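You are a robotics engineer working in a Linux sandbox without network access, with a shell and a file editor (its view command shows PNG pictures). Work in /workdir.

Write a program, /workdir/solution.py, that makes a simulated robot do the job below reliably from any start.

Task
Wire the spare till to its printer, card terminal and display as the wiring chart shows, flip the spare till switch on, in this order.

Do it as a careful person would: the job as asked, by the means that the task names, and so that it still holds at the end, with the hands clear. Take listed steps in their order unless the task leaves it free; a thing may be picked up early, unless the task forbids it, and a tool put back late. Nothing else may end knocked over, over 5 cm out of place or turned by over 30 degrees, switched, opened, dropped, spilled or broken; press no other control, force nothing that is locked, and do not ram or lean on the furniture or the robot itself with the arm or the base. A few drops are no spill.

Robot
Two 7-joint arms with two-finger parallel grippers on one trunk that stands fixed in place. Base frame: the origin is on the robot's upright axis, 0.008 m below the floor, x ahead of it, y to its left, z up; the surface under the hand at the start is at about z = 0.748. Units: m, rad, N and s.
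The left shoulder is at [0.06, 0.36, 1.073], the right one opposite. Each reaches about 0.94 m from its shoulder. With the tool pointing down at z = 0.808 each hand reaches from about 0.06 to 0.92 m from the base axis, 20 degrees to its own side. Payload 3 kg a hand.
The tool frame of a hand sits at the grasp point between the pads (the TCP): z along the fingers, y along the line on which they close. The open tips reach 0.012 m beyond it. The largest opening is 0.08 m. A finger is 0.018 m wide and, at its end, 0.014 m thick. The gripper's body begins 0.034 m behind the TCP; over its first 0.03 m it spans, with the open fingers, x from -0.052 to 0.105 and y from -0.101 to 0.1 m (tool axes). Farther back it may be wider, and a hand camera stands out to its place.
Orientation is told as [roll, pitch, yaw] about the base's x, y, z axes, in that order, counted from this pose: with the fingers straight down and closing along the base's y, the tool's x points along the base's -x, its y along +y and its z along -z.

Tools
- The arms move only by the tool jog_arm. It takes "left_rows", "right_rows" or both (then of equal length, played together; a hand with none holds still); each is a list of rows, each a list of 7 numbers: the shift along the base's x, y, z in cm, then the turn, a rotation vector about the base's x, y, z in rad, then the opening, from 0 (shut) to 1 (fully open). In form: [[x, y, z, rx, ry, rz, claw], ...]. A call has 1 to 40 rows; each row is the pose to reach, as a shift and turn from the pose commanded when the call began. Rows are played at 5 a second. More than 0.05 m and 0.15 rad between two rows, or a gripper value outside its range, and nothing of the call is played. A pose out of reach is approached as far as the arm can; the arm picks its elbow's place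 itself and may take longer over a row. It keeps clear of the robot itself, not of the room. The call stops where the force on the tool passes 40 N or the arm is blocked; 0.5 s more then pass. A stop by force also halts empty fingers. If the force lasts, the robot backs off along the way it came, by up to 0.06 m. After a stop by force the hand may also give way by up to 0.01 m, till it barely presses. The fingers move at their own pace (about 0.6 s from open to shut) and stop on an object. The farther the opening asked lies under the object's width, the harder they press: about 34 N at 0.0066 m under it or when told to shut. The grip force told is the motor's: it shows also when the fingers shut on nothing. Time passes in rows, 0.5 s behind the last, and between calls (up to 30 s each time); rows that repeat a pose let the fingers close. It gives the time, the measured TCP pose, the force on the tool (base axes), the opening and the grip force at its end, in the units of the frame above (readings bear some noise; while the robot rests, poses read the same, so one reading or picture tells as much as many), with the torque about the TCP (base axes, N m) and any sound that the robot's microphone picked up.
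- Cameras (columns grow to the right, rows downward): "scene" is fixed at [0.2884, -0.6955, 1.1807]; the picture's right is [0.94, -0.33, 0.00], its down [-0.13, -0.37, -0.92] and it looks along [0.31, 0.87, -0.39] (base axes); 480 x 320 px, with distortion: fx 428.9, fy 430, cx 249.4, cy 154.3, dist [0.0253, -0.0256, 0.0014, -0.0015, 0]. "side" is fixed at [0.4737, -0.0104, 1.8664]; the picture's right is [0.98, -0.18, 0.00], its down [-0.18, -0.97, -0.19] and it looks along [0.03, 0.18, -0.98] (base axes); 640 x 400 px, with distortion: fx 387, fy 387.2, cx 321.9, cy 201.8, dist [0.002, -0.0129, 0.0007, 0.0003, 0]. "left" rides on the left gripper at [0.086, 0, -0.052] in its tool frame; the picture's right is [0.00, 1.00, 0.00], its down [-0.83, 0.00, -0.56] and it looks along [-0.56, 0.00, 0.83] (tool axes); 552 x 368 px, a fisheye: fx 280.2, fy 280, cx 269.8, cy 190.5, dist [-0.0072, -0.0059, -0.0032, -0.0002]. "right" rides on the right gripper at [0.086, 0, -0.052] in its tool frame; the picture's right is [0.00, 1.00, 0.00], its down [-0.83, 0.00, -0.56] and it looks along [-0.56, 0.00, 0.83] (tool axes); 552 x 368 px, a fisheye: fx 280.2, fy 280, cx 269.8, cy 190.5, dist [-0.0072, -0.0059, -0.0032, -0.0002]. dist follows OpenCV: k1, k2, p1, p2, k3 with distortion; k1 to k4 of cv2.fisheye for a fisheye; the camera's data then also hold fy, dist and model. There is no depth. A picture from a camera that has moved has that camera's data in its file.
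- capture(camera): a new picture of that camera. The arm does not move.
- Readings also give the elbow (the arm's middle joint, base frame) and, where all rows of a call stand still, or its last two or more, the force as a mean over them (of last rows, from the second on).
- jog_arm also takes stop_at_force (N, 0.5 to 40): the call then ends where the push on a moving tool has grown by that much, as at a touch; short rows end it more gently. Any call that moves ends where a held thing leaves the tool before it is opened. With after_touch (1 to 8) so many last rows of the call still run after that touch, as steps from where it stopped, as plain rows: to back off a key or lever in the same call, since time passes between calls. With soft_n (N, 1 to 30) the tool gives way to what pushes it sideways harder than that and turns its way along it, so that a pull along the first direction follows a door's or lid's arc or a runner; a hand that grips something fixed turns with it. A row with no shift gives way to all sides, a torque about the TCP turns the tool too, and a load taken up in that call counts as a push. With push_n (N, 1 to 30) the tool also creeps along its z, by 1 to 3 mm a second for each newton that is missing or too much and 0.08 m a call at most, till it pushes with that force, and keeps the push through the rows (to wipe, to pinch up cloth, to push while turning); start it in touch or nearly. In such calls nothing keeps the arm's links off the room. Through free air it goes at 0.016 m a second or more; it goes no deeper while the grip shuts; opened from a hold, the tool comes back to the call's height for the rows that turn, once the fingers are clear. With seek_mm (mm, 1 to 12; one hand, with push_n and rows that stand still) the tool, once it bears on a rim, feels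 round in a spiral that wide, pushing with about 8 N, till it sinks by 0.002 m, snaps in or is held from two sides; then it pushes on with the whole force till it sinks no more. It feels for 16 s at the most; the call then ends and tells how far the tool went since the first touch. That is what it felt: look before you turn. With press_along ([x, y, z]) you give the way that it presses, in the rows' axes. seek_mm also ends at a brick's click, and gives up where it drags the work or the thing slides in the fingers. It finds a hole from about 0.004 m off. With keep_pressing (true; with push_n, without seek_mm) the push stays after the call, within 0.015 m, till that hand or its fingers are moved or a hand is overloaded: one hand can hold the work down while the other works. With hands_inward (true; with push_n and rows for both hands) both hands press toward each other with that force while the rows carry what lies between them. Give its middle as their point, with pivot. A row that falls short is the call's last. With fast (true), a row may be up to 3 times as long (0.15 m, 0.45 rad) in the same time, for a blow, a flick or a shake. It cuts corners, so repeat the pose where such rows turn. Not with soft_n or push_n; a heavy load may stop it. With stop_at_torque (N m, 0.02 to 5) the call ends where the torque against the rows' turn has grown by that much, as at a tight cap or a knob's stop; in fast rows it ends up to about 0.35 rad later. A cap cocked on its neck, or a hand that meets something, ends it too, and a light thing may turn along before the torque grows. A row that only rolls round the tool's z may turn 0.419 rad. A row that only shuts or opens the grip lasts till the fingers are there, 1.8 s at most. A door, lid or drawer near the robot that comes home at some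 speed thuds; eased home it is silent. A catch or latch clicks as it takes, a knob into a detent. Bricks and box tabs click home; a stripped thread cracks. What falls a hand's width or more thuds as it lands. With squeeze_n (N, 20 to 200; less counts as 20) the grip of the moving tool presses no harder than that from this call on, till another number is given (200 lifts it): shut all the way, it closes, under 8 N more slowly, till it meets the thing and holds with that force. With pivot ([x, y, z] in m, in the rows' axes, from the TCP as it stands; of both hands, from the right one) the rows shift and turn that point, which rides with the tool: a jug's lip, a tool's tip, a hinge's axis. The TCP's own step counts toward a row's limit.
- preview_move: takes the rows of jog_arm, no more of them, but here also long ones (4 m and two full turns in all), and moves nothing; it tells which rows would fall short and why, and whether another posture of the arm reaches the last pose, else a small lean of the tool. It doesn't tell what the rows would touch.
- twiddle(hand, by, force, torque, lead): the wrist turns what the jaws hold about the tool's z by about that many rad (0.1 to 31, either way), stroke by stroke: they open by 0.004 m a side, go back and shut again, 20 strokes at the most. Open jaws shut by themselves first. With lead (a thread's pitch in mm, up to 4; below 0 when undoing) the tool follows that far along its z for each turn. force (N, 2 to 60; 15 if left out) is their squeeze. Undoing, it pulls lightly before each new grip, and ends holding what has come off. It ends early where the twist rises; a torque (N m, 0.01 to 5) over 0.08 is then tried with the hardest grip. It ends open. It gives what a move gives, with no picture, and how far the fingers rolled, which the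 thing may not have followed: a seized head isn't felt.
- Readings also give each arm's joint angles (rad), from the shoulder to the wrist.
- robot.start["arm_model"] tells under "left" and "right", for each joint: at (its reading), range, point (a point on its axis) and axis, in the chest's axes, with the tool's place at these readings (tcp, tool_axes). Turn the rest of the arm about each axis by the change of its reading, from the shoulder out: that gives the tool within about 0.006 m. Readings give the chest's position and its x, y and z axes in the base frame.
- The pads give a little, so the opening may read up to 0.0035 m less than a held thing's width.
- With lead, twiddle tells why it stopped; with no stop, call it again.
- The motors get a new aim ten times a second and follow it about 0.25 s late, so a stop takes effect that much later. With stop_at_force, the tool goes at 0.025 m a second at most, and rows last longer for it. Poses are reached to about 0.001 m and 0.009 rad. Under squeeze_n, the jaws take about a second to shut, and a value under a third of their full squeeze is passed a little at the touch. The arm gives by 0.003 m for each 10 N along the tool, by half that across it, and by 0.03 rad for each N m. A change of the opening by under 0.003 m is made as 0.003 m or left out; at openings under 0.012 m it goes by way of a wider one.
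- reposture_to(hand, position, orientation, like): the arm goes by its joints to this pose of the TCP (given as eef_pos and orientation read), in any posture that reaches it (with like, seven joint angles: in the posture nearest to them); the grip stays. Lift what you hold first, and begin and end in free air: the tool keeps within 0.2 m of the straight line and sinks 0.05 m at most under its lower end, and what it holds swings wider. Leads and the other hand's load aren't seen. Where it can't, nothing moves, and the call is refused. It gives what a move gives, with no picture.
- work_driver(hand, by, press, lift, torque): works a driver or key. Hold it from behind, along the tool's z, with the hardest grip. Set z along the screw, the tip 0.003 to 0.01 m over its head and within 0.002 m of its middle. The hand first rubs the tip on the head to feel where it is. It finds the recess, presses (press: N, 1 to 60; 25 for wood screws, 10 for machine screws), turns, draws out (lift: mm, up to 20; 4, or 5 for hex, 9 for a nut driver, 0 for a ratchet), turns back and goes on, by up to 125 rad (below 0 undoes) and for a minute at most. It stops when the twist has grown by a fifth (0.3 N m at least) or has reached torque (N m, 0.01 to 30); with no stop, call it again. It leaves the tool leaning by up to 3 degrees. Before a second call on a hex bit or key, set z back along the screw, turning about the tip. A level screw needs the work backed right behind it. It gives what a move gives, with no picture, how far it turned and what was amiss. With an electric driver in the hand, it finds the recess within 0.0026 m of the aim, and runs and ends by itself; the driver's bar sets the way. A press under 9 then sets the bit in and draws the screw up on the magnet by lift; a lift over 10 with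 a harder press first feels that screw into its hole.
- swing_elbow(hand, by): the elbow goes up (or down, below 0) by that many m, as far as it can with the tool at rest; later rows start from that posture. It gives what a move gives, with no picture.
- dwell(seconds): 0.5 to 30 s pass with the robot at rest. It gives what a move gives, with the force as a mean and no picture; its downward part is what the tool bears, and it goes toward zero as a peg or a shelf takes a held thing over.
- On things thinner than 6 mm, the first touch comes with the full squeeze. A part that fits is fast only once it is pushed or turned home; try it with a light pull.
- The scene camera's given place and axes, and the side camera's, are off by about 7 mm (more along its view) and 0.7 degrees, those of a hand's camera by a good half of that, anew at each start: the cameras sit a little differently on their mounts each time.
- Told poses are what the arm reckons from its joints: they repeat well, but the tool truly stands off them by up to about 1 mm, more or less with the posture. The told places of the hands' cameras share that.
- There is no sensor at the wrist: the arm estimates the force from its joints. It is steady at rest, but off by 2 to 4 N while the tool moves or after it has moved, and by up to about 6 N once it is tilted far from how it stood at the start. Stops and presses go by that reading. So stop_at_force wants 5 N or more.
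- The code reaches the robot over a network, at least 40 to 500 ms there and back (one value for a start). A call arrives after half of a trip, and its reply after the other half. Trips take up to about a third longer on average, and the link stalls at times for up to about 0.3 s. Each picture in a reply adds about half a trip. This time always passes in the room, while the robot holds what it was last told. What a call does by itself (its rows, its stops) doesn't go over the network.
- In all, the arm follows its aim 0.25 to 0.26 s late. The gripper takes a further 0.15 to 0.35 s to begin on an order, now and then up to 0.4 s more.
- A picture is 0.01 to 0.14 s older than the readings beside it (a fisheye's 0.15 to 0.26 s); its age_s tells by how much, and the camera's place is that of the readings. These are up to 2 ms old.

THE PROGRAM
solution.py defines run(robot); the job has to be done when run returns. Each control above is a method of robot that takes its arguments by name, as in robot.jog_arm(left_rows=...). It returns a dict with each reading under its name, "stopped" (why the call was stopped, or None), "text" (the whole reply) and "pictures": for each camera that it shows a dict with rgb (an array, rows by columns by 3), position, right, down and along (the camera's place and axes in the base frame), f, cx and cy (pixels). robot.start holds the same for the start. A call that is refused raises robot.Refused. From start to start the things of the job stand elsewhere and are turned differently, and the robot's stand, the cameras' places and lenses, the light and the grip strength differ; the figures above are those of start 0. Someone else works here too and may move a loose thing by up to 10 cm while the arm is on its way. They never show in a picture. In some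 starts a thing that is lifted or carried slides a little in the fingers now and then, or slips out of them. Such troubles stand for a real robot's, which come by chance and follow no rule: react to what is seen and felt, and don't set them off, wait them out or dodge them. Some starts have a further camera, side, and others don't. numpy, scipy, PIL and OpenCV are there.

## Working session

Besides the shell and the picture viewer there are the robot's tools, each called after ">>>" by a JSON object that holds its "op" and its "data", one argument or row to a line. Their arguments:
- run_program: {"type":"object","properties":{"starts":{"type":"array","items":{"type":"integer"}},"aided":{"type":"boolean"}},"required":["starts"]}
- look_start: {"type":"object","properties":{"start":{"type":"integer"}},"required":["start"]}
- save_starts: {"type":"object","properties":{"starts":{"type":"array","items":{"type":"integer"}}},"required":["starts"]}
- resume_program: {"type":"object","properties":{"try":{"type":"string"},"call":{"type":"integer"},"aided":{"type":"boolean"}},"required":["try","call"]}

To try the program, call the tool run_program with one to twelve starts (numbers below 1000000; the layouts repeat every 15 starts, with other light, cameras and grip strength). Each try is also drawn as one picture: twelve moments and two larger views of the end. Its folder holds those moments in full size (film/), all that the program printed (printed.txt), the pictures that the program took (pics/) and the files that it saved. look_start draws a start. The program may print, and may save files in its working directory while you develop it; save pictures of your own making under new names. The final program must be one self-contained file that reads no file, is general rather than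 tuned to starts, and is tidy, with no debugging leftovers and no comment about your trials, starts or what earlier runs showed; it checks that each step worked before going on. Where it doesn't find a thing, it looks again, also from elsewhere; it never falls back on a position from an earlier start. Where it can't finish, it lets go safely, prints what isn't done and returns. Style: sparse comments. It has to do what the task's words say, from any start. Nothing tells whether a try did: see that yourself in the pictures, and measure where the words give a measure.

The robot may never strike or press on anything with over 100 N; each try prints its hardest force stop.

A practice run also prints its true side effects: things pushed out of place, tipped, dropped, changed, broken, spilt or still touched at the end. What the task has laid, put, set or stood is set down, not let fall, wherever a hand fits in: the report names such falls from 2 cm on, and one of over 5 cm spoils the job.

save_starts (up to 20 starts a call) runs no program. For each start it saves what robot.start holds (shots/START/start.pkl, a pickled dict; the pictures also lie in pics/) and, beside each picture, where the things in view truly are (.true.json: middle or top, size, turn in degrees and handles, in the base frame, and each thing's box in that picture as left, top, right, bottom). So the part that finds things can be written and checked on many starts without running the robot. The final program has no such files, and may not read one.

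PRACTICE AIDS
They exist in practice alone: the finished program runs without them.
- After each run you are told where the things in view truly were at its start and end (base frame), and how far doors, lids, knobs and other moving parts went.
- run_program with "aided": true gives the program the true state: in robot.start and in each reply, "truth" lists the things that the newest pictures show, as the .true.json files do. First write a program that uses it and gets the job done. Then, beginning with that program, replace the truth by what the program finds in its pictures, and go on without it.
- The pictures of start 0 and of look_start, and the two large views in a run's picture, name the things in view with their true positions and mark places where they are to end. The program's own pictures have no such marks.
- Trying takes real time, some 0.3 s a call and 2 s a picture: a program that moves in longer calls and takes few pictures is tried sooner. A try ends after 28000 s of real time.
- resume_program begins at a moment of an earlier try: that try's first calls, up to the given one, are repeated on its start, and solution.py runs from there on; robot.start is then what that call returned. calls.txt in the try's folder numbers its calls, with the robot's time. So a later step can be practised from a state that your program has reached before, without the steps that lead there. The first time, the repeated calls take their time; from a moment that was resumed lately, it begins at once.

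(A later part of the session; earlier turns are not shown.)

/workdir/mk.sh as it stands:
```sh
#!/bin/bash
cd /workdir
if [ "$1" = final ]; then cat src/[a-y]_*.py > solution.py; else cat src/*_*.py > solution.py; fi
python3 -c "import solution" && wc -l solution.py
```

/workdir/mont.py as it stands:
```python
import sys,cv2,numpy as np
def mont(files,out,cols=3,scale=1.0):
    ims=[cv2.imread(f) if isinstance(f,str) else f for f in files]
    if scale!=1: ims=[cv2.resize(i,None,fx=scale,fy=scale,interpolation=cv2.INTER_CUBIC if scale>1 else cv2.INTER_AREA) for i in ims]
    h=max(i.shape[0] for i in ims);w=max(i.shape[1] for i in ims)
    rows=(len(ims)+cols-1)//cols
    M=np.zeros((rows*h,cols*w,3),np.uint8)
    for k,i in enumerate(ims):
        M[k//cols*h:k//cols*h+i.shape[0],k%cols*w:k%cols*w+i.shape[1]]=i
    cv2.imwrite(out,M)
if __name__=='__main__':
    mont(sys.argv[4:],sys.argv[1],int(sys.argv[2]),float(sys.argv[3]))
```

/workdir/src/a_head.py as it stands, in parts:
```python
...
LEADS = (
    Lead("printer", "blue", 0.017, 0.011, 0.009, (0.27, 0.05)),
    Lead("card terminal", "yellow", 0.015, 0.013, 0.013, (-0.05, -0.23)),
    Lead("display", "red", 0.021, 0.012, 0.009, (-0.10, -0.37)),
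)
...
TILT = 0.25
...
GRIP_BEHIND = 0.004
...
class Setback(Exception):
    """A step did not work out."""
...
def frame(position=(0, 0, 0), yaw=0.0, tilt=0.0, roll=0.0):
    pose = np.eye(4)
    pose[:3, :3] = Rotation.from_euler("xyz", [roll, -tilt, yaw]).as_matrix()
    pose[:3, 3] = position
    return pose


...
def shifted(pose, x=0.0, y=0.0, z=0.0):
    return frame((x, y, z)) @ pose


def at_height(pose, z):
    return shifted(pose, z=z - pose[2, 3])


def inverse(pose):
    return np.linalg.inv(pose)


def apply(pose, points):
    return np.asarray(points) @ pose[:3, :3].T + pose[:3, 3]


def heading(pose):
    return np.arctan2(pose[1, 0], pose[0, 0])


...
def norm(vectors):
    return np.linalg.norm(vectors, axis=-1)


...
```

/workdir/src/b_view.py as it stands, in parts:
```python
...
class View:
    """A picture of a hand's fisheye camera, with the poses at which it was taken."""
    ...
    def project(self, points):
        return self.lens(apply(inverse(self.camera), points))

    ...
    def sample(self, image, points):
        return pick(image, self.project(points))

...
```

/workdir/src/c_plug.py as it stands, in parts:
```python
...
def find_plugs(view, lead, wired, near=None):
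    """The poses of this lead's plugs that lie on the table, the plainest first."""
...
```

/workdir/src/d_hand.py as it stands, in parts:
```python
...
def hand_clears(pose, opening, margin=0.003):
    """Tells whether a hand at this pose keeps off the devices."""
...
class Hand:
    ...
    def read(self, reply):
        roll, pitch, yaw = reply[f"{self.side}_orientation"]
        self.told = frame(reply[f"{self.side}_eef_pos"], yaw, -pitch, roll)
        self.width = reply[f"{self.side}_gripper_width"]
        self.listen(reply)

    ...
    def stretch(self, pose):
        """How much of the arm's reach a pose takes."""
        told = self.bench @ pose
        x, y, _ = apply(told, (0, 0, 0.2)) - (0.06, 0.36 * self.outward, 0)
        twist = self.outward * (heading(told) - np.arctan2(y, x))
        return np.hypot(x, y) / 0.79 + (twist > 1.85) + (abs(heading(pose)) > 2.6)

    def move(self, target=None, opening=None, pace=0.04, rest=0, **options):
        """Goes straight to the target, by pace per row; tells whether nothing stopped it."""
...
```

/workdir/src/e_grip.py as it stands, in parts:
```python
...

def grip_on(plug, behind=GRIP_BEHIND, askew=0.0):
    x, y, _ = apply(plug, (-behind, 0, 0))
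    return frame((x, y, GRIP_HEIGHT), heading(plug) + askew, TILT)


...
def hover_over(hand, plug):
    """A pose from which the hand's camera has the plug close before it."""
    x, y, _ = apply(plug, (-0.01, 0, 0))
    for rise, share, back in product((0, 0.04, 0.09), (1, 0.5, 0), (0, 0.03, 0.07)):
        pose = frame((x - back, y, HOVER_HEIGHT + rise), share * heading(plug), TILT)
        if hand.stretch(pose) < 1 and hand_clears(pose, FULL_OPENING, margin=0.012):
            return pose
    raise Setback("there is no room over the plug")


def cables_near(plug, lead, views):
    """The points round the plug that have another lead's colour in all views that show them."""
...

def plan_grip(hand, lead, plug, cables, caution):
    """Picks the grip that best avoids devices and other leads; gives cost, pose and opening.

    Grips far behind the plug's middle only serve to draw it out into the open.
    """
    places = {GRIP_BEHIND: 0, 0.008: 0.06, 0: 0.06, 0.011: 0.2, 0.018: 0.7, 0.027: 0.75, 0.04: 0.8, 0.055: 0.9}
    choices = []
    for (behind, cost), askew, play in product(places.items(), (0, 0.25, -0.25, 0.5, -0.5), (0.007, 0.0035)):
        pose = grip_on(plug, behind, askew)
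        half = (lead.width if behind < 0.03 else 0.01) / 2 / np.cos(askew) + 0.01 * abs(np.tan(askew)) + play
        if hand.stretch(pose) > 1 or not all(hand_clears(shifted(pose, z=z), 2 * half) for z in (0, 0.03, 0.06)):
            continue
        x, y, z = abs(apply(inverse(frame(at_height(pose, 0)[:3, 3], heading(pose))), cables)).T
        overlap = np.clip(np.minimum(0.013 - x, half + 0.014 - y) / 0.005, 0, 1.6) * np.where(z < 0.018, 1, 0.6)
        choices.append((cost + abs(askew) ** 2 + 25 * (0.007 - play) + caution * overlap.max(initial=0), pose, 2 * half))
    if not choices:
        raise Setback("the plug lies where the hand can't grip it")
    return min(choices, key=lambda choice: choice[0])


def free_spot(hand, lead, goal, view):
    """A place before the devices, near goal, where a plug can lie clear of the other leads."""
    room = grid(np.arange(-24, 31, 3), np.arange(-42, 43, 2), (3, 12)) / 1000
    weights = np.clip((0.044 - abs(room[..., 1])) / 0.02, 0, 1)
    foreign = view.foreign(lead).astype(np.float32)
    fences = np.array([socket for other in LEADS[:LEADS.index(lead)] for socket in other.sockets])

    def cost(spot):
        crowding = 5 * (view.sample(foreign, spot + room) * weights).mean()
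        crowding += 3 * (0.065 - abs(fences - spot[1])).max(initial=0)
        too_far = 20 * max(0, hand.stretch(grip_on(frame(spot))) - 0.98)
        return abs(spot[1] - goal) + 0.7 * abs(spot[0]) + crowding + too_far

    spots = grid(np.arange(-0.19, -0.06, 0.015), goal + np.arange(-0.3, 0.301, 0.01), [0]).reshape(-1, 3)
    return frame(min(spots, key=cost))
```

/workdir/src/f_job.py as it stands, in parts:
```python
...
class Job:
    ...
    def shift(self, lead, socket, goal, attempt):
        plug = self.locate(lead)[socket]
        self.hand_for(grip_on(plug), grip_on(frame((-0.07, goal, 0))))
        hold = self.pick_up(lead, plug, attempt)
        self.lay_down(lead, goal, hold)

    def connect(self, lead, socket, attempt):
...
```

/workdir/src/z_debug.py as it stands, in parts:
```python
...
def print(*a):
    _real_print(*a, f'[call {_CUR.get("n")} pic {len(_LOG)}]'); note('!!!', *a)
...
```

```bash
cd /workdir; cat src/f_job.py src/z_debug.py; cat sh.py off.py
```

```text
# The job

class Job:
    def __init__(self, robot):
        self.robot = robot
        self.sounds = set()
        self.hands = [Hand(robot, side, self.sounds) for side in ("right", "left")]
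        self.hand = self.hands[1]
        self.wired = []
        self.switched_on = False
        self.overviews, self.located = [], {}
        self.shifts_left = {lead: 9 for lead in LEADS}

    def do(self):
        for hand in self.hands:
            self.use(hand)
            self.persist(3, lambda attempt: hand.survey((0, 0.06, -0.06)[attempt]))
        for _ in range(45):
            due = [lead for lead in LEADS if self.open_sockets(lead)]
            if due and "pop" not in self.sounds:
                self.persist(9, lambda attempt: self.advance(due[0], attempt))
            elif self.wiring_holds():
                self.persist(4, self.switch_on)
                return

    def persist(self, times, step):
        for attempt in range(times):
            try:
                return step(attempt)
            except (Setback, self.robot.Refused) as trouble:
                print(f"Attempt {attempt + 1}: {trouble}")
                self.let_go()
        raise Setback("a step failed again and again")

    def open_sockets(self, lead):
        return [socket for socket in lead.sockets if socket not in self.wired]

    def heard(self, sound):
        was_heard = sound in self.sounds
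        self.sounds.discard(sound)
        return was_heard

    def use(self, hand):
        if hand is not self.hand:
            self.hand.park()
            self.hand = hand
        return hand

    def hand_for(self, *poses):
        """The hand that best reaches these poses, above all the first."""
        def effort(hand):
            stretches = [hand.stretch(pose) for pose in poses]
            return max(*stretches, 0.94) + 3 * (stretches[0] > 0.99) + 0.01 * (hand is not self.hand)

        return self.use(min(self.hands, key=effort))

    def advance(self, lead, attempt):
        """Clears the way for this lead by one move, or else plugs in one of its ends."""
        self.overviews, self.located = [], {}
        errand = self.shifts_left[lead] and self.in_the_way(lead)
        if errand:
            self.shifts_left[lead] -= 1
            self.shift(*errand, attempt)
            return
        plugs = self.locate(lead)
        if not plugs:
            raise Setback(f"no loose {lead.colour} plug is in sight")

        def strain(socket):
            """How much the lead is stretched or folded if this end goes first."""
            return sum(norm(((-0.02, socket) - plug[:2, 3]) * np.sign(socket - end) - (0, 0.26))
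                       for end, plug in plugs.items() if end != socket)

        self.connect(lead, min(plugs, key=strain), attempt)

    def locate(self, lead):
        """The lead's loose plugs by their sockets; the left plug belongs to the left socket."""
        sockets = self.open_sockets(lead)
        if lead in self.located or not sockets:
            return self.located.get(lead, {})
        plugs = distinct(plug for view in self.overviews for plug in find_plugs(view, lead, self.wired))
        for x, y, z in ((-0.24, 0.07, 0.25), (-0.2, 0.2, 0.22), (-0.2, -0.1, 0.22), (-0.36, 0, 0.25),
                        (-0.13, 0.13, 0.18), (-0.13, -0.05, 0.18), (-0.26, 0.35, 0.25), (-0.26, -0.25, 0.25)):
            if len(plugs) >= len(sockets):
                break
            pose = frame((x, np.mean(sockets) + y, z))
            self.overviews.append(self.hand_for(pose).look(pose))
            plugs = distinct(find_plugs(self.overviews[-1], lead, self.wired) + plugs)
        plugs = sorted(plugs[:len(sockets)], key=lambda plug: -plug[1, 3])
        if len(plugs) == 1:
            sockets.sort(key=lambda socket: abs(socket - plugs[0][1, 3]))
        self.located[lead] = dict(zip(sockets, plugs))
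        return self.located[lead]

    def in_the_way(self, lead):
        """A move for a later plug that this lead, once wired, would fence off from its socket."""
        for other in LEADS[LEADS.index(lead) + 1:][:1]:
            for socket, plug in self.locate(other).items():
                cut_off = any((plug[1, 3] - fence) * np.sign(socket - fence) < 0.042 for fence in self.open_sockets(lead))
                under_loop = min(lead.sockets) < socket < max(lead.sockets) and plug[0, 3] < -0.125
                if cut_off or under_loop:
                    return self.first_move(other, socket, socket)
        return None

    def first_move(self, lead, socket, goal, uppermost=False):
        """Which plug has to go where, so that this one can get to goal without a tangle."""
        plugs = self.locate(lead)
        start = plugs[socket][1, 3]
        way = np.sign(goal - start)
        for other in () if uppermost else LEADS:
            for end, plug in self.locate(other).items():
                if other is not lead and min(start, goal) < plug[1, 3] < max(start, goal):
                    pose = frame((-0.22, (start + plug[1, 3]) / 2, 0.11), tilt=-0.25)
                    if lies_on(self.hand_for(pose).look(pose), other, lead):
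                        return self.first_move(other, end, start - 0.08 * way, uppermost=True)
        for end, plug in plugs.items():
            span = (plug[1, 3] - start) * way
            if 0 < span < abs(goal - start) + 0.11:
                if span < 0.29:
                    return self.first_move(lead, end, start + way * min(0.37, abs(goal - start) + 0.18), uppermost)
                goal = plug[1, 3] - 0.11 * way
        return lead, socket, goal

    def shift(self, lead, socket, goal, attempt):
        plug = self.locate(lead)[socket]
        self.hand_for(grip_on(plug), grip_on(frame((-0.07, goal, 0))))
        hold = self.pick_up(lead, plug, attempt)
        self.lay_down(lead, goal, hold)

    def connect(self, lead, socket, attempt):
        plug = self.locate(lead)[socket]
        seated = seat(socket) @ inverse(usual_hold(lead))
        hand = self.hand_for(grip_on(plug), seated)
        hold = self.pick_up(lead, plug, attempt)
        try:
            hold, _ = self.check_hold(lead, hold)
            if hand.stretch(seated) > 1:
                raise Setback("the plug has to change hands")
            self.carry(shifted(seat(socket), x=-lead.tip - 0.03) @ inverse(hold))
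            self.insert(lead, socket, hold)
        except Setback:
            if hand.holding:
                self.lay_down(lead, socket, hold)
            raise
        self.wired.append(socket)
        self.release(lead)

    def sight(self, view, lead, plug):
        found = find_plugs(view, lead, self.wired, near=plug)
        if not found:
            raise Setback(f"the {lead.colour} plug is not where it was seen")
        return found[0]

    def pick_up(self, lead, plug, attempt):
        """Looks at the plug from close by, grips and lifts it; gives its likely pose in the hand."""
        hand = self.hand
        views = [hand.look(hover_over(hand, plug))]
        plug = self.sight(views[0], lead, plug)
        caution = (1, 1, 0.3)[attempt % 3]
        cost, pose, opening = plan_grip(hand, lead, plug, cables_near(plug, lead, views), caution)
        if cost > 0:
            views += [hand.look(hover_over(hand, plug @ frame((side * 0.02, side * 0.05, 0)))) for side in (-1, 1)]
            _, pose, opening = plan_grip(hand, lead, plug, cables_near(plug, lead, views), caution)
        hand.travel(at_height(pose, HOVER_HEIGHT), opening, rest=0)
        hand.move(at_height(pose, 0.058), pace=0.015, rest=1)
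        shift, turn = difference(plug, self.sight(hand.capture(), lead, plug))
        if abs(shift @ plug[:3, 1]) > 0.003 or norm(shift) > 0.008 or norm(turn) > 0.2:
            raise Setback(f"the {lead.colour} plug has moved")
        if not hand.feel(pose):
            hand.feel(pose, force=10)
        if hand.pose[2, 3] > GRIP_HEIGHT + 0.007:
            raise Setback("something is under the fingers")
        hand.move(opening=0, rest=2)
        if not hand.holding:
            raise Setback(f"the fingers missed the {lead.colour} plug")
        behind = -apply(inverse(plug), pose[:3, 3])[0]
        hold = usual_hold(lead) @ frame((behind - GRIP_BEHIND, 0, GRIP_HEIGHT - hand.pose[2, 3]))
        hand.move(shifted(hand.pose, z=0.012), pace=0.006, rest=1)
        return hold

    def lay_down(self, lead, goal, hold):
        hand = self.hand
        view = min(self.overviews, key=lambda view: abs(view.camera[1, 3] - goal))
        self.back_out()
        self.carry(at_height(grip_on(free_spot(hand, lead, goal, view), hold[0, 3]), 0.034))
        self.let_go()

    def check_hold(self, lead, hold):
        """Measures how the plug sits in the fingers; gives that pose and the view."""
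        hand = self.hand
        if not -0.0019 < hand.width - lead.width < 0.0008:
            raise Setback(f"the fingers don't hold the {lead.colour} plug by its sides")
        view = hand.capture()
        slack = np.array([0.004, 0.001, 0.003, 0.02, 0.1, 0.02])
        plug, share = fit_plug(view, lead, view.hand @ hold, slack, held=True)
        hold = inverse(view.hand) @ plug
        shift, turn = difference(np.eye(4), inverse(usual_hold(lead)) @ hold)
        if share < 0.4 or not -0.007 < shift[0] < 0.01 or shift[2] < -0.004 or norm(turn) > 0.15:
            raise Setback(f"the {lead.colour} plug sits badly in the fingers")
        return hold, view

    def carry(self, target):
        """Takes the held plug to the target, low; where the lead catches, it goes back."""
        hand = self.hand
        start = hand.pose
        low, high = sorted((start[1, 3], target[1, 3]))
        if any(low - 0.02 < socket < high + 0.02 for socket in self.wired):
            limit, height = -0.115, 0.046
        else:
            limit, height = -0.055, max(target[2, 3], 0.036)
        stops = [start, *(shifted(pose, x=limit - pose[0, 3]) for pose in (start, target) if pose[0, 3] > limit)]
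        for stop in [*(at_height(stop, height) for stop in stops), target]:
            if not hand.move(stop, pace=0.02, stop_at_force=9) and not hand.move(stop, pace=0.02, stop_at_force=7):
                hand.move(at_height(start, height), pace=0.02, stop_at_force=15)
                self.let_go()
                raise Setback("the lead is caught")

    def insert(self, lead, socket, hold):
        hand = self.hand
        hand.move(rest=1)
        hold, view = self.check_hold(lead, hold)
        home = seat(socket)
        for hole in view.on_plane(find_holes(view), 0, axis=0):
            if norm(hole - (0, socket, SOCKET_HEIGHT)) < 0.002:
                home[1:3, 3] = hole[1:]
        before = shifted(home, x=-lead.tip - 0.004)
        hand.settle(before @ inverse(hold))
        hold, _ = self.check_hold(lead, hold)
        hand.settle(before @ inverse(hold))

        self.heard("snap")
        target = shifted(home, x=0.016) @ inverse(hold)
        hand.move(target, pace=0.002, stop_at_force=28)
        if self.heard("snap"):
            return
        gap = (home - hand.pose @ hold)[0, 3]
        if gap > lead.tip - 0.003:
            hand.settle(before @ inverse(hold))
            hand.move(rest=4, push_n=28, seek_mm=3, press_along=hand.bench[:3, 0].tolist())
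        if "snap" not in self.sounds:
            hand.move(shifted(hand.pose, x=0.022), pace=0.002, stop_at_force=34)
        if not self.heard("snap"):
            raise Setback(f"the {lead.colour} plug did not snap home")

    def back_out(self):
        """Draws a held plug clear of the sockets."""
        hand = self.hand
        if hand.pose[0, 3] > -0.045 and hand.pose[2, 3] > 0.035:
            hand.feel(shifted(hand.pose, x=-0.03), force=32)

    def release(self, lead):
        hand = self.hand
        hand.move(opening=lead.width + 0.012, rest=2)
        hand.feel(shifted(hand.pose, x=-0.01, z=0.016))
        hand.feel(at_height(shifted(hand.pose, x=-0.04), HOVER_HEIGHT))

    def let_go(self):
        """Sets down what the hand holds, and lifts the hand clear."""
        hand = self.hand
        if hand.opening == 0 and hand.pose[2, 3] < 0.065:
            if hand.holding:
                self.back_out()
                hand.feel(at_height(hand.pose, GRIP_HEIGHT), force=7)
            hand.move(opening=hand.width + 0.014, rest=2)
        if hand.pose[2, 3] < HOVER_HEIGHT + 0.01:
            hand.move(at_height(hand.pose, HOVER_HEIGHT + 0.02), pace=0.01)

    def wiring_holds(self):
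        """Looks at every plug, and presses it home again if one may have come loose."""
        popped = self.heard("pop")
        slack = np.array([0.005, 0.0005, 0.0003, 0.01, 0.01, 0.01])
        for lead in LEADS:
            for socket in [socket for socket in lead.sockets if socket in self.wired]:
                pose = frame((-0.025, socket, HOVER_HEIGHT), tilt=TILT)
                view = self.hand_for(pose).look(pose)
                plug, share = fit_plug(view, lead, seat(socket), slack, held=False)
                gap = (seat(socket) - plug)[0, 3]
                if share < 0.35 or gap > lead.tip:
                    self.wired.remove(socket)
                elif popped or gap > 0.0015:
                    self.press_home(lead, socket, max(gap, 0))
        return not any(map(self.open_sockets, LEADS)) and "pop" not in self.sounds

    def press_home(self, lead, socket, gap):
        hand = self.hand
        pose = shifted(seat(socket), x=-gap) @ inverse(usual_hold(lead))
        hand.travel(at_height(pose, HOVER_HEIGHT), lead.width + 0.012)
        hand.feel(pose)
        hand.settle(pose)
        hand.move(opening=0, rest=2)
        hand.move(shifted(hand.pose, x=gap + 0.014), pace=0.002, stop_at_force=32)
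        self.release(lead)

    def switch_on(self, attempt):
        """Presses the rocker's far half with the heel of the shut fingertips."""
        heel = frame((0.009, 0, 0.012))
        touch = frame(ROCKER + (0.011, 0, 0), -0.2, 0.45) @ heel
        over = shifted(touch, x=-0.02, z=0.05)
        hand = self.hand_for(touch)

        def lamp():
            view = hand.look(over)
            return view.sample(view.rgb[..., 1], LAMP + grid(*[(-0.002, 0, 0.002)] * 2, [0])).mean()

        unlit = min(lamp(), 90)
        hand.move(shifted(touch, z=0.025), opening=0, rest=2)
        hand.settle(shifted(touch, z=0.01))
        hand.move(shifted(touch, z=-0.03), pace=0.002, stop_at_force=min(12 + 9 * attempt, 34))
        hand.move(shifted(touch, z=0.025), pace=0.01)
        if lamp() < 1.5 * unlit + 20:
            raise Setback("the till's lamp has not come on")
        self.switched_on = True

    def undone(self):
        steps = [f"the {lead.device} is not wired" for lead in LEADS if self.open_sockets(lead)]
        return steps + ([] if self.switched_on else ["the till is not switched on"])


def run(robot):
    job = Job(robot)
    for step in (job.do, job.let_go, lambda: job.hand.park()):
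        try:
            step()
        except (Setback, robot.Refused) as trouble:
            print(f"Stopped: {trouble}")
    print("Not done: " + "; ".join(job.undone()) if job.undone() else "The till is wired and switched on.")


# ---- development only ----
import pickle, sys, time, traceback
np.set_printoptions(precision=1, suppress=True, linewidth=170)
_LOG = []; _T = []; _real_print = print; _CUR = {}
def note(*a): _T.append(' '.join(str(x) for x in a))
def print(*a):
    _real_print(*a, f'[call {_CUR.get("n")} pic {len(_LOG)}]'); note('!!!', *a)
def ps(p): return f'{p[:3,3]*1e3} {np.degrees(Rotation.from_matrix(p[:3,:3]).as_euler("xyz"))}'
class _Proxy:
    def __init__(s, r): s.r = r; s.start = r.start; s.Refused = r.Refused; _CUR['n'] = 0
    def __getattr__(s, name):
        def call(**kw):
            r = getattr(s.r, name)(**kw); _CUR['r'] = r; _CUR['n'] += 1
            return r
        return call
def _who():
    f = sys._getframe(2); names = []
    while f and len(names) < 3: names.append(f.f_code.co_name); f = f.f_back
    return '<'.join(names)
_move = Hand.move
def _m(s, target=None, opening=None, pace=0.04, rest=0, **o):
    ok = _move(s, target, opening, pace, rest, **o); r = _CUR['r']
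    ex = [l[:110] for l in r['text'].split('\n') if not l.startswith(('left', 'right', 'chest', 'time'))]
    note(f' {_CUR["n"]} t{r["time"]:.0f}', s.side[0], _who(), ps(s.pose), 'e', '-' if target is None else round(norm(difference(s.pose, target)[0])*1e3, 1), 'w', round(s.width*1e3, 1), 'f', np.array(r[s.side+'_wrist_force']), ex or '')
    return ok
Hand.move = _m
_cap = Hand.capture
def _c(s):
    v = _cap(s); r = _CUR['r']
    _LOG.append(dict(pic=dict(r['pictures'][s.side]), told=s.told, bench=s.bench, camera_error=s.camera_error, mount=s.mount, width=s.width, side=s.side, truth=r.get('truth'), who=_who(), call=_CUR['n']))
    _CUR['truth'] = [(t['name'], inverse(s.bench) @ frame(t['centre'], np.radians(t['yaw']+90)) @ frame((-.0015 if 'yel' in t['name'] else .0005, 0, 0)), t['tilt']) for t in r.get('truth') or [] if 'plug' in t['name']]
    note(f' {_CUR["n"]} PIC', len(_LOG)-1, _who())
    return v
Hand.capture = _c
def _true(lead, p):
    c = [t for t in _CUR['truth'] if t[0].startswith(lead.colour)]
    if not c: return ''
    t = min(c, key=lambda t: norm(difference(t[1], p)[0])); d = inverse(t[1]) @ p
    return f'ERR {d[:3,3]*1e3} {np.degrees(heading(d)):.0f} tilt {t[2]}'
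def _wrap(name, show):
    f = globals()[name]
    def g(*a, **k):
        r = f(*a, **k); note('   ', name, show(r, *a, **k)); return r
    globals()[name] = g
_wrap('match_plug', lambda r, v, lead, *a: f'{lead.colour} {r[0]:.2f} {ps(r[1])} {_true(lead, r[1])}')
_wrap('fit_plug', lambda r, v, lead, g, slack, held: f'{lead.colour} {r[1]:.2f} {ps(inverse(v.hand @ usual_hold(lead) if held else g) @ r[0])} {_true(lead, r[0])}')
_wrap('guess_bench', lambda r, *a: round(r[0], 1))
_wrap('calibrate', lambda r, *a: f'{ps(r[0])} {r[1]*1e3}')
_wrap('plan_grip', lambda r, h, lead, plug, cables, *a: f'cost {r[0]:.2f} {ps(inverse(plug) @ r[1])} open {r[2]*1e3:.1f} cables {len(cables)}')
_wrap('lies_on', lambda r, v, a, b: f'{a.colour} on {b.colour} {r}')
_STEPS = []
def _step(name):
    f = getattr(Job, name)
    def g(s, lead, socket, *a):
        t = f'{name[0]}:{lead.colour[0].upper()}{lead.sockets.index(socket)+1}' + (f'>{a[0]*1e3:.0f}' if name == 'shift' else '')
        _STEPS.append(t); note('=====', t, {l.colour: [ps(p) for p in d.values()] for l, d in s.located.items()})
        return f(s, lead, socket, *a)
    setattr(Job, name, g)
for _n in ('shift', 'connect', 'press_home'): _step(_n)
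_wrap('free_spot', lambda r, *a: ps(r))
_run = run
def run(robot):
    t = time.time()
    try: _run(_Proxy(robot))
    except Exception: print(traceback.format_exc())
    _real_print(*_STEPS, 'calls', _CUR['n'], 'pics', len(_LOG), 'real', round(time.time()-t))
    open('trace.txt', 'w').write('\n'.join(_T)+'\n'); pickle.dump(_LOG, open('log.pkl', 'wb'))
import sys,pickle,glob,cv2,numpy as np
from mont import mont
ims=[]
for d,sel in zip(sys.argv[1::2],sys.argv[2::2]):
    L=pickle.load(open(glob.glob(f'runs/{d}/log.pkl')[0],'rb')); idx=[]
    for a in sel.split(','):
        if '-' in a: x,y=a.split('-'); idx+=range(int(x),min(int(y)+1,len(L)))
        elif a.isdigit(): idx.append(int(a))
        else: idx+=[i for i,q in enumerate(L) if a in q['who']]
    for i in idx:
        im=L[i]['pic']['rgb'][::-1,::-1,::-1].copy(); cv2.putText(im,f"s{d.split('start')[1]} #{i} {L[i]['side'][0]} {L[i]['who'][:18]}",(60,360),0,0.7,(0,255,0),2); ims.append(im)
n=len(ims); cols=3 if n<=9 else 4 if n<=16 else 5
mont(ims,'v/a.png',cols,min(1,(2.4 if n<=9 else 2.9)/cols))
import pickle,glob,types,time
for f in sorted(glob.glob('/workdir/src/[a-y]_*.py')): exec(open(f).read())
from mont import mont
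np.set_printoptions(precision=2,suppress=True,linewidth=170)
DOWN=np.diag([-1.,1,-1])
def mk(q,bench=np.eye(4),err=np.zeros(6),mount=None):
    T=np.eye(4); T[:3,:3]=q['R']@DOWN; T[:3,3]=q['p']
    h=types.SimpleNamespace(told=T,bench=bench,camera_error=err,mount=np.eye(4) if mount is None else mount,width=q['w'])
    if mount is None: h.mount=View(q,h).mount
    return View(q,h)
```

```bash
cd /workdir; cat runs/009_start3/printed.txt; grep -n "=====" runs/009_start3/trace.txt | cut -c1-400; cat runs/009_start1/printed.txt; grep -n -B22 -A14 "don't hold" runs/009_start1/trace.txt | cut -c1-260
```

```text
Attempt 1: the plug lies where the hand can't grip it [call 105 pic 35]
Attempt 2: the plug lies where the hand can't grip it [call 110 pic 37]
Attempt 3: the plug lies where the hand can't grip it [call 115 pic 39]
Attempt 4: the plug lies where the hand can't grip it [call 120 pic 41]
Attempt 5: the plug lies where the hand can't grip it [call 125 pic 43]
Attempt 6: the plug lies where the hand can't grip it [call 130 pic 45]
Attempt 7: the plug lies where the hand can't grip it [call 137 pic 47]
Attempt 8: the plug lies where the hand can't grip it [call 142 pic 49]
Attempt 9: the fingers don't hold the blue plug by its sides [call 163 pic 54]
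Stopped: a step failed again and again [call 163 pic 54]
Not done: the printer is not wired; the card terminal is not wired; the display is not wired; the till is not switched on [call 164 pic 54]
s:Y2>-193 s:Y1>-50 c:B2 c:B1 c:B1 c:B1 c:B1 c:B1 c:B1 c:B1 c:B1 c:B1 calls 164 pics 54 real 436
59:===== s:Y2>-193 {'yellow': ['[-80.3 177.5   6.5] [0. 0. 4.]', '[-66.8 -51.7   6.5] [0. 0. 4.]'], 'blue': ['[ 15.7 478.2   5.5] [  0.   0. -12.]', '[-49.8 256.2   5.5] [  0.   0. -16.]'], 'red': ['[-168.7  -78.5    6. ] [  0.   0. -24.]', '[-262.5 -288.1    6. ] [  0.   0. -24.]']}
88:===== s:Y1>-50 {'yellow': ['[-78.8 173.3   6.5] [ 0.  0. 36.]', '[ -65.3 -194.6    6.5] [  0.   0. -20.]'], 'blue': ['[ 14.8 478.2   5.5] [ 0.  0. -4.]', '[-50.3 257.3   5.5] [  0.   0. -12.]'], 'red': ['[-168.7  -78.4    6. ] [  0.   0. -24.]', '[-261.5 -288.3    6. ] [  0.   0. -24.]']}
122:===== c:B2 {'yellow': ['[-69.7 -50.4   6.5] [  0.   0. -20.]', '[ -66.2 -195.     6.5] [0. 0. 0.]'], 'blue': ['[  8.8 478.6   5.5] [  0.   0. 172.]', '[-50.2 255.9   5.5] [  0.   0. -16.]']}
159:===== c:B1 {'yellow': ['[-70.5 -50.    6.5] [  0.   0. -20.]', '[ -66.6 -195.6    6.5] [ 0.  0. -4.]'], 'blue': ['[ -6.5 432.3   5.5] [ 0.  0. 52.]']}
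172:===== c:B1 {'yellow': ['[-70.  -49.9   6.5] [  0.   0. -20.]', '[ -66.4 -193.9    6.5] [0. 0. 0.]'], 'blue': ['[ -6.4 433.9   5.5] [ 0.  0. 52.]']}
184:===== c:B1 {'yellow': ['[-69.8 -50.    6.5] [  0.   0. -20.]', '[ -66.7 -193.9    6.5] [0. 0. 0.]'], 'blue': ['[ -6.9 434.    5.5] [ 0.  0. 52.]']}
197:===== c:B1 {'yellow': ['[-69.3 -50.1   6.5] [  0.   0. -20.]', '[ -65.5 -195.3    6.5] [ 0.  0. -4.]'], 'blue': ['[ -7.2 433.8   5.5] [ 0.  0. 52.]']}
210:===== c:B1 {'yellow': ['[-70.7 -49.5   6.5] [  0.   0. -20.]', '[ -67.1 -194.1    6.5] [0. 0. 0.]'], 'blue': ['[ -6.5 433.4   5.5] [ 0.  0. 52.]']}
223:===== c:B1 {'yellow': ['[-70.3 -49.9   6.5] [  0.   0. -20.]', '[ -66.8 -193.7    6.5] [0. 0. 0.]'], 'blue': ['[ -7.6 434.4   5.5] [ 0.  0. 52.]']}
236:===== c:B1 {'yellow': ['[-70.  -50.    6.5] [  0.   0. -20.]', '[ -66.2 -195.1    6.5] [ 0.  0. -4.]'], 'blue': ['[-15.5 419.8   5.5] [   0.    0. -124.]']}
250:===== c:B1 {'yellow': ['[-70.  -50.9   6.5] [  0.   0. -20.]', '[ -67.7 -195.     6.5] [0. 0. 0.]'], 'blue': ['[ -7.3 431.6   5.5] [ 0.  0. 52.]']}
263:===== c:B1 {'yellow': ['[-70.2 -49.8   6.5] [  0.   0. -20.]', '[ -66.  -194.3    6.5] [0. 0. 0.]'], 'blue': ['[-14.6 420.    5.5] [   0.    0. -124.]']}
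Attempt 1: the fingers don't hold the yellow plug by its sides [call 147 pic 45]
The till is wired and switched on. [call 275 pic 81]
s:Y2>-150 s:Y1>-41 c:B2 c:B1 s:R1>-100 c:Y2 c:Y2 c:Y1 c:R2 c:R1 calls 275 pics 81 real 711
196-    match_plug yellow 0.71 [-67.6 -39.7   6.5] [  0.   0. -20.] ERR [ 2.  -0.4  1.3] 2 tilt 90
197-    match_plug yellow 0.70 [ -66.3 -149.6    6.5] [0. 0. 8.] ERR [ 1.3 -1.   1.3] -0 tilt 90
198-    match_plug yellow 0.03 [-189.6 -162.     6.5] [   0.    0. -128.] ERR [-122.5    4.2    1.3] -136 tilt 90
199-===== c:Y2 {'red': ['[-65.2 -99.8   6. ] [ 0.  0. 20.]', '[ -48.8 -465.9    6. ] [  0.   0. -36.]'], 'yellow': ['[-67.6 -39.7   6.5] [  0.   0. -20.]', '[ -66.3 -149.6    6.5] [0. 0. 8.]']}
200- 134 t231 l travel<park<use [-305.6  331.3  356.8] [-0.3  0.  -4. ] e 0.8 w 80.1 f [-2.1  0.7 -2. ] 
201- 135 t235 r travel<look<pick_up [ -77.1 -150.3   85. ] [ -0.1 -14.4   8. ] e 1.1 w 80.1 f [ 0.5 -2.7 -1. ] 
202- 136 PIC 42 look<pick_up<connect
203-    match_plug yellow 0.87 [ -68.  -149.8    6.5] [0. 0. 8.] ERR [-1.1 -0.  -0.2] -0 tilt 90
204-    plan_grip cost 0.00 [-4.   0.   8.5] [ -0.  -14.3   0. ] open 29.0 cables 3469
205- 137 t237 r travel<pick_up<connect [ -71.7 -150.6   84.8] [ -0.1 -14.4   8. ] e 0.4 w 29.5 f [ 1.3 -3.5 -0.6] 
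206- 138 t238 r pick_up<connect<g [ -72.1 -150.4   58.1] [ -0.1 -14.4   8. ] e 0.2 w 29.5 f [ 2.1 -2.1  0.5] 
207- 139 PIC 43 pick_up<connect<g
208-    match_plug yellow 0.86 [ -67.  -149.4    6.5] [0. 0. 8.] ERR [-0.1  0.3 -0.2] -0 tilt 90
209- 140 t242 r feel<pick_up<connect [ -72.3 -150.    15.2] [ -0.1 -14.4   8. ] e 0.5 w 29.5 f [-0.1 -2.4 -0.3] 
210- 141 t243 r pick_up<connect<g [ -72.2 -150.2   15.3] [ -0.1 -14.4   8. ] e - w 14.1 f [ 0.1 -2.5 -0.5] 
211- 142 t245 r pick_up<connect<g [ -72.5 -150.3   27. ] [ -0.1 -14.4   8. ] e 0.4 w 14.1 f [-1.4 -2.1 -2.1] 
212- 143 PIC 44 check_hold<connect<g
213-    fit_plug yellow 1.00 [ 1.3 -0.1  0.3] [ 0.2  0.5 -0.1] ERR [ 0.6 -0.3 -0.1] -0 tilt 90
214- 144 t246 r carry<connect<g [ -72.1 -150.3   44.4] [ -0.1 -14.3   8. ] e 0.4 w 14.1 f [ 0.  -3.5 -0.2] 
215- 145 t249 r carry<connect<g [ -68.5 -185.4   44.6] [  0.1 -14.6   4.6] e 44.6 w 0.0 f [-0.2 -4.   1.2] ['stopped in row 2 (right hand): the held thing left the tool; the commanded pose is now the measured one']
216- 146 t251 r carry<connect<g [ -65.4 -230.    44.5] [ -0.2 -14.8   0.3] e 0.3 w 0.0 f [ 1.8 -1.7 -0.8] 
217- 147 t252 r insert<connect<g [ -65.5 -229.9   44.3] [ -0.2 -14.7   0.3] e - w 0.0 f [ 1.6 -1.9 -0.9] 
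218:!!! Attempt 1: the fingers don't hold the yellow plug by its sides
219- 148 t254 r let_go<persist<do [ -65.5 -229.9   44.3] [ -0.2 -14.7   0.3] e - w 14.1 f [ 1.7 -1.8 -1. ] 
220- 149 t256 r let_go<persist<do [ -65.7 -230.7  104.6] [ -0.2 -14.7   0.3] e 0.9 w 14.1 f [ 0.7 -2.8 -1.6] 
221- 150 t258 r travel<look<locate [-240.2 -164.7  250.2] [-0.3  0.  -0.2] e 0.4 w 79.6 f [ 0.4 -1.4  0.5] 
222- 151 PIC 45 look<locate<in_the_way
223-    match_plug red 0.70 [ -47.4 -465.1    6. ] [  0.   0. -32.] ERR [ 2.  -0.6  0.3] -0 tilt 90
224-    match_plug red 0.74 [ -65.3 -102.2    6. ] [ 0.  0. 24.] ERR [-0.  -1.2  0.3] -0 tilt 90
225-    match_plug yellow 0.74 [-67.9 -39.7   6.5] [  0.   0. -20.] ERR [ 0.7  0.1 -0.2] 3 tilt 90
226-    match_plug yellow 0.72 [ -59.6 -189.9    6.5] [ 0.  0. -4.] ERR [ 2.   0.1 -0.2] 2 tilt 90
227-===== c:Y2 {'red': ['[ -65.3 -102.2    6. ] [ 0.  0. 24.]', '[ -47.4 -465.1    6. ] [  0.   0. -32.]'], 'yellow': ['[-67.9 -39.7   6.5] [  0.   0. -20.]', '[ -59.6 -189.9    6.5] [ 0.  0. -4.]']}
228- 152 t262 r travel<look<pick_up [ -69.4 -189.1   85.2] [  0.  -14.5  -4.1] e 0.3 w 79.6 f [-0.2 -1.9 -0.2] 
229- 153 PIC 46 look<pick_up<connect
230-    match_plug yellow 0.85 [ -62.3 -189.8    6.5] [ 0.  0. -8.] ERR [-0.7 -0.2 -0.2] -2 tilt 90
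231-    plan_grip cost 0.00 [-4.   0.   8.5] [  0.  -14.3  -0. ] open 29.0 cables 173
232- 154 t264 r travel<pick_up<connect [ -66.5 -189.2   84.9] [  0.1 -14.5  -8.1] e 0.3 w 29.5 f [ 0.4 -2.7 -0.9] 
```

```bash
cd /workdir; ls runs/009_start3 runs/009_start3/film shots/3 shots/3/pics
```

```text
runs/009_start3:
calls.txt
film
film.png
log.pkl
pics
printed.txt
solution.py
trace.txt

runs/009_start3/film:
00_0s.png
01_19s.png
02_35s.png
03_55s.png
04_80s.png
05_98s.png
06_123s.png
07_155s.png
08_189s.png
09_225s.png
10_266s.png
11_300s.png

shots/3:
pics
start.pkl

shots/3/pics:
000_left.json
000_left.png
000_left.true.json
000_right.json
000_right.png
000_right.true.json
000_scene.json
000_scene.png
000_scene.true.json
000_side.json
000_side.png
000_side.true.json
```

```bash
cd /workdir; cp -r src src_v9; python3 - <<'E'
import re
def sub(path, a, b):
    s=open(path).read(); assert s.count(a)==1,(path,a,s.count(a)); open(path,'w').write(s.replace(a,b))
g='src/e_grip.py'; j='src/f_job.py'
sub(g,"share * heading(plug), TILT)","share * np.clip(heading(plug), -1, 1), TILT)")
s=open(g).read()
a=s.index('def plan_grip'); b=s.index('def free_spot')
s=s[:a]+'''def grip_places(view, lead, plug):
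    """Cost, pose and thickness of places on the plug and along its cable.

    Those far behind the plug's middle only serve to draw it out into the open.
    """
    for behind, cost in ((GRIP_BEHIND, 0), (0.008, 0.06), (0, 0.06), (0.011, 0.2), (0.018, 0.7), (0.027, 0.75)):
        place = plug @ frame((-behind, 0, 0))
        yield cost, place, lead.width
    piece = np.linspace((0, 0, 0), (-0.014, 0, 0), 8)
    for cost in (0.8, 0.9, 1.0, 1.1):
        place = max((at_height(place, 0.003) @ frame(yaw=bend) for bend in np.linspace(-0.7, 0.7, 29)),
                    key=lambda pose: view.sample(view.tint[lead.colour], apply(pose, piece)).sum()) @ frame(piece[-1])
        yield cost, place, 0.01


def plan_grip(hand, lead, plug, views, caution):
    """Picks the grip that best avoids devices and other leads; gives cost, pose and opening."""
    cables = cables_near(plug, lead, views)
    choices = []
    for (cost, place, thickness), askew, play in product(grip_places(views[0], lead, plug),
                                                         (0, 0.25, -0.25, 0.5, -0.5), (0.007, 0.0035)):
        pose = grip_on(place @ frame(yaw=askew), behind=0)
        half = thickness / 2 / np.cos(askew) + 0.01 * abs(np.tan(askew)) + play
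        if hand.stretch(pose) > 1 or not all(hand_clears(shifted(pose, z=z), 2 * half) for z in (0, 0.03, 0.06)):
            continue
        x, y, z = abs(apply(inverse(frame(at_height(pose, 0)[:3, 3], heading(pose))), cables)).T
        overlap = np.clip(np.minimum(0.013 - x, half + 0.014 - y) / 0.005, 0, 1.6) * np.where(z < 0.018, 1, 0.6)
        choices.append((cost + askew ** 2 + 25 * (0.007 - play) + caution * overlap.max(initial=0), pose, 2 * half))
    if not choices:
        raise Setback("the plug lies where the hand can't grip it")
    return min(choices, key=lambda choice: choice[0])


'''+s[b:]
open(g,'w').write(s)
sub(g,'''def grip_on(plug, behind=GRIP_BEHIND, askew=0.0):''','''def grip_on(plug, behind=GRIP_BEHIND):''')
sub(g,'heading(plug) + askew, TILT)','heading(plug), TILT)')
sub(j,"cost, pose, opening = plan_grip(hand, lead, plug, cables_near(plug, lead, views), caution)","cost, pose, opening = plan_grip(hand, lead, plug, views, caution)")
sub(j,"_, pose, opening = plan_grip(hand, lead, plug, cables_near(plug, lead, views), caution)","_, pose, opening = plan_grip(hand, lead, plug, views, caution)")
sub(j,"behind = -apply(inverse(plug), pose[:3, 3])[0]","behind = norm((plug - pose)[:2, 3])")
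sub(j,'''        self.connect(lead, min(plugs, key=strain), attempt)
''','''        first = min(plugs, key=strain)
        for socket, plug in plugs.items():
            beside_device = plug[0, 3] > -0.03
            if socket != first and beside_device and self.shifts_left[lead]:
                self.shifts_left[lead] -= 1
                self.shift(lead, socket, 0.6 * plug[1, 3] + 0.4 * socket, attempt)
                return
        self.connect(lead, first, attempt)
''')
sub(j,'''            if not hand.move(stop, pace=0.02, stop_at_force=9) and not hand.move(stop, pace=0.02, stop_at_force=7):
                hand.move''','''            arrived = any(hand.holding and hand.move(stop, pace=0.02, stop_at_force=force) for force in (9, 7))
            if not hand.holding:
                raise Setback("the plug has slipped out of the fingers")
            if not arrived:
                hand.move''')
sub('src/z_debug.py',"lambda r, h, lead, plug, cables, *a: f'cost {r[0]:.2f} {ps(inverse(plug) @ r[1])} open {r[2]*1e3:.1f} cables {len(cables)}'","lambda r, h, lead, plug, *a: f'cost {r[0]:.2f} {ps(inverse(plug) @ r[1])} open {r[2]*1e3:.1f}'")
E
cat >> off.py <<'E'

def lv(q):
    h=types.SimpleNamespace(told=q['told'],bench=q['bench'],camera_error=q['camera_error'],mount=q['mount'],width=q['width'],outward=1 if q['side']=='left' else -1)
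    h.stretch=lambda p: Hand.stretch(h,p)
    return View(q['pic'],h),h
def log(d): return pickle.load(open(glob.glob(f'/workdir/runs/{d}/log.pkl')[0],'rb'))
def ps(p): return f'{p[:3,3]*1e3} {np.degrees(Rotation.from_matrix(p[:3,:3]).as_euler("xyz"))}'
E
cat > t8.py <<'E'
from off import *
ims=[]
for d in ('009_start3','009_start7','009_start12'):
    L=log(d)
    for i,q in enumerate(L):
        if q['who'].startswith('look<pick_up') and not L[i-1]['who'].startswith('look<pick_up'):
            if d.endswith('t3') and 36<i<46: continue
            v,h=lv(q); near=at_height(v.hand@frame((0.01,0,0)),0.006)
            for lead in LEADS:
                f=find_plugs(v,lead,[],near)
                if not f: continue
                im=q['pic']['rgb'][...,::-1].copy()
                for c,p,t in grip_places(v,lead,f[0]): cv2.circle(im,tuple(int(x) for x in v.project(p[:3,3])),3,(0,255,0),-1)
                try: r=plan_grip(h,lead,f[0],[v],1); print(d,i,lead.colour,round(r[0],2),ps(inverse(f[0])@r[1]))
                except Setback as e: print(d,i,e)
                ims.append(im[::-1,::-1].copy())
mont(ims[:20],'v/a.png',5,0.58)
E
python3 t8.py
```

```text
009_start3 19 yellow 0.0 [-4.   0.   8.5] [ -0.   -14.32   0.  ]
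009_start3 22 yellow 0.26 [-11.    0.    8.5] [ -0.   -14.32  -0.  ]
009_start3 28 blue 0.0 [-4.   0.   9.5] [ -0.   -14.32   0.  ]
009_start3 46 blue 1.06 [-68.41   1.4    9.5 ] [  0.   -14.32 -22.92]
009_start7 18 yellow 0.0 [-4.   0.   8.5] [ -0.   -14.32   0.  ]
009_start7 21 yellow 0.96 [-54.77   0.69   8.5 ] [ -0.   -14.32 -22.92]
009_start7 26 blue 0.0 [-4.  -0.   9.5] [ -0.   -14.32   0.  ]
009_start7 32 blue 0.0 [-4.  -0.   9.5] [  0.   -14.32  -0.  ]
009_start7 38 yellow 0.0 [-4.   0.   8.5] [  0.   -14.32  -0.  ]
009_start7 44 yellow 0.0 [-4.   0.   8.5] [ -0.   -14.32   0.  ]
009_start7 50 red 0.0 [-4.  0.  9.] [ -0.   -14.32   0.  ]
009_start7 56 red 0.0 [-4.  0.  9.] [ -0.   -14.32   0.  ]
009_start7 61 red 0.0 [-4.  0.  9.] [  0.   -14.32   0.  ]
009_start12 17 blue 0.0 [-4.   0.   9.5] [  0.   -14.32   0.  ]
009_start12 21 blue 0.0 [-4.   0.   9.5] [  0.   -14.32  -0.  ]
009_start12 25 yellow 0.89 [-40.72   2.78   8.5 ] [  0.   -14.32 -11.46]
009_start12 30 yellow 0.0 [-4.  -0.   8.5] [ -0.   -14.32  -0.  ]
009_start12 33 blue 0.0 [-4.   0.   9.5] [ -0.   -14.32   0.  ]
009_start12 39 blue 0.06 [-8.   0.   9.5] [ -0.   -14.32   0.  ]
009_start12 47 yellow 0.0 [-4.   0.   8.5] [  0.   -14.32  -0.  ]
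009_start12 53 yellow 0.0 [-4.   0.   8.5] [ -0.   -14.32   0.  ]
009_start12 59 red 0.0 [-4.  0.  9.] [ -0.   -14.32   0.  ]
009_start12 65 red 0.0 [-4.  0.  9.] [ -0.   -14.32   0.  ]
```

View /workdir/v/a.png

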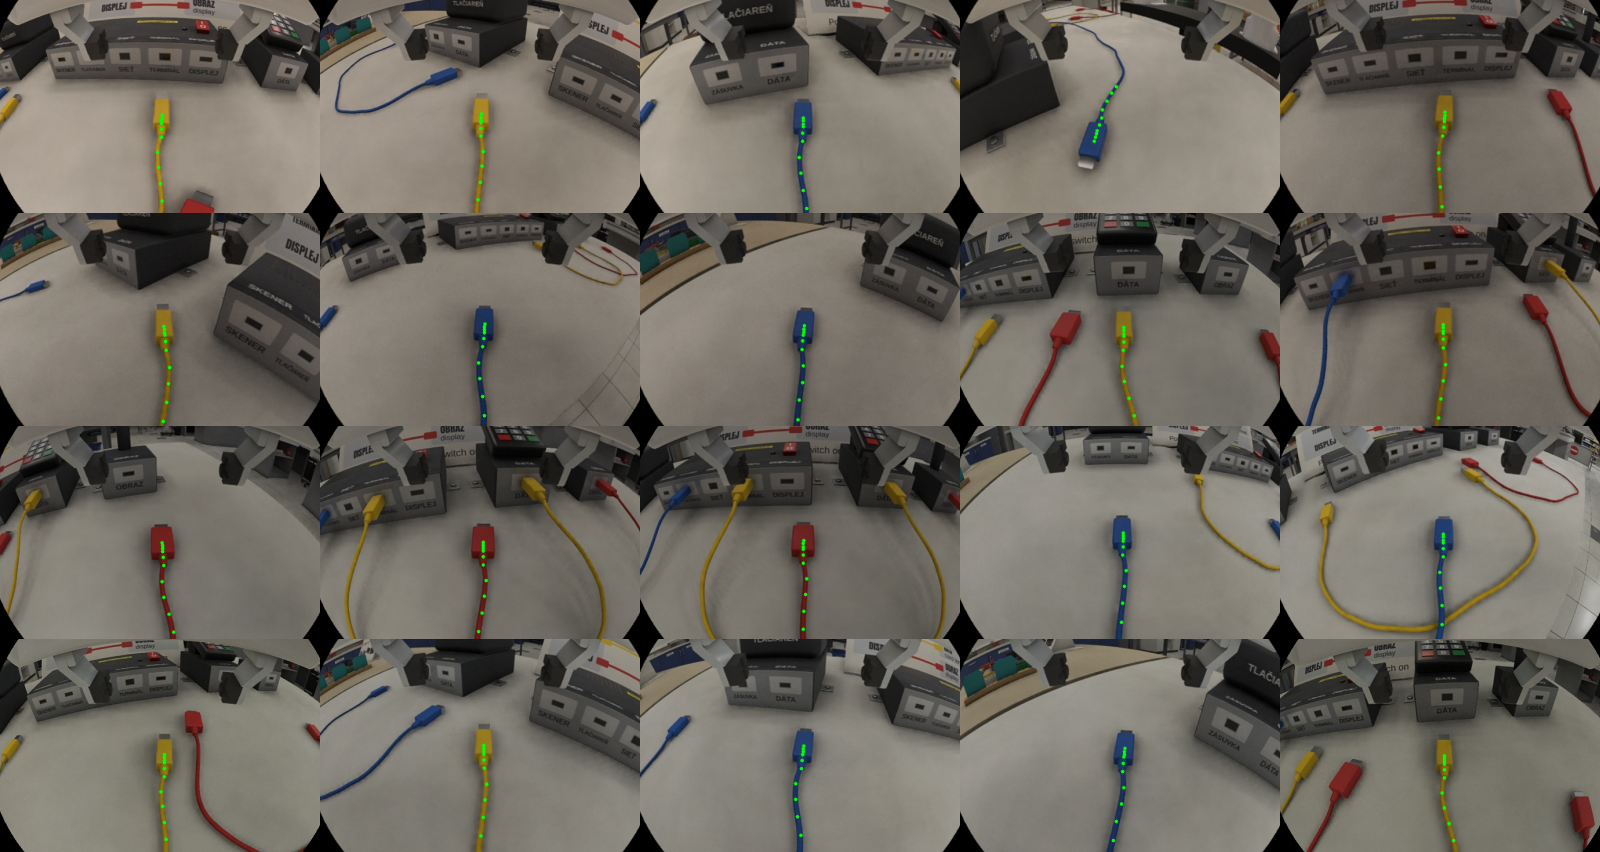

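```bash
cd /workdir; ./mk.sh
```

```text
1057 solution.py
```

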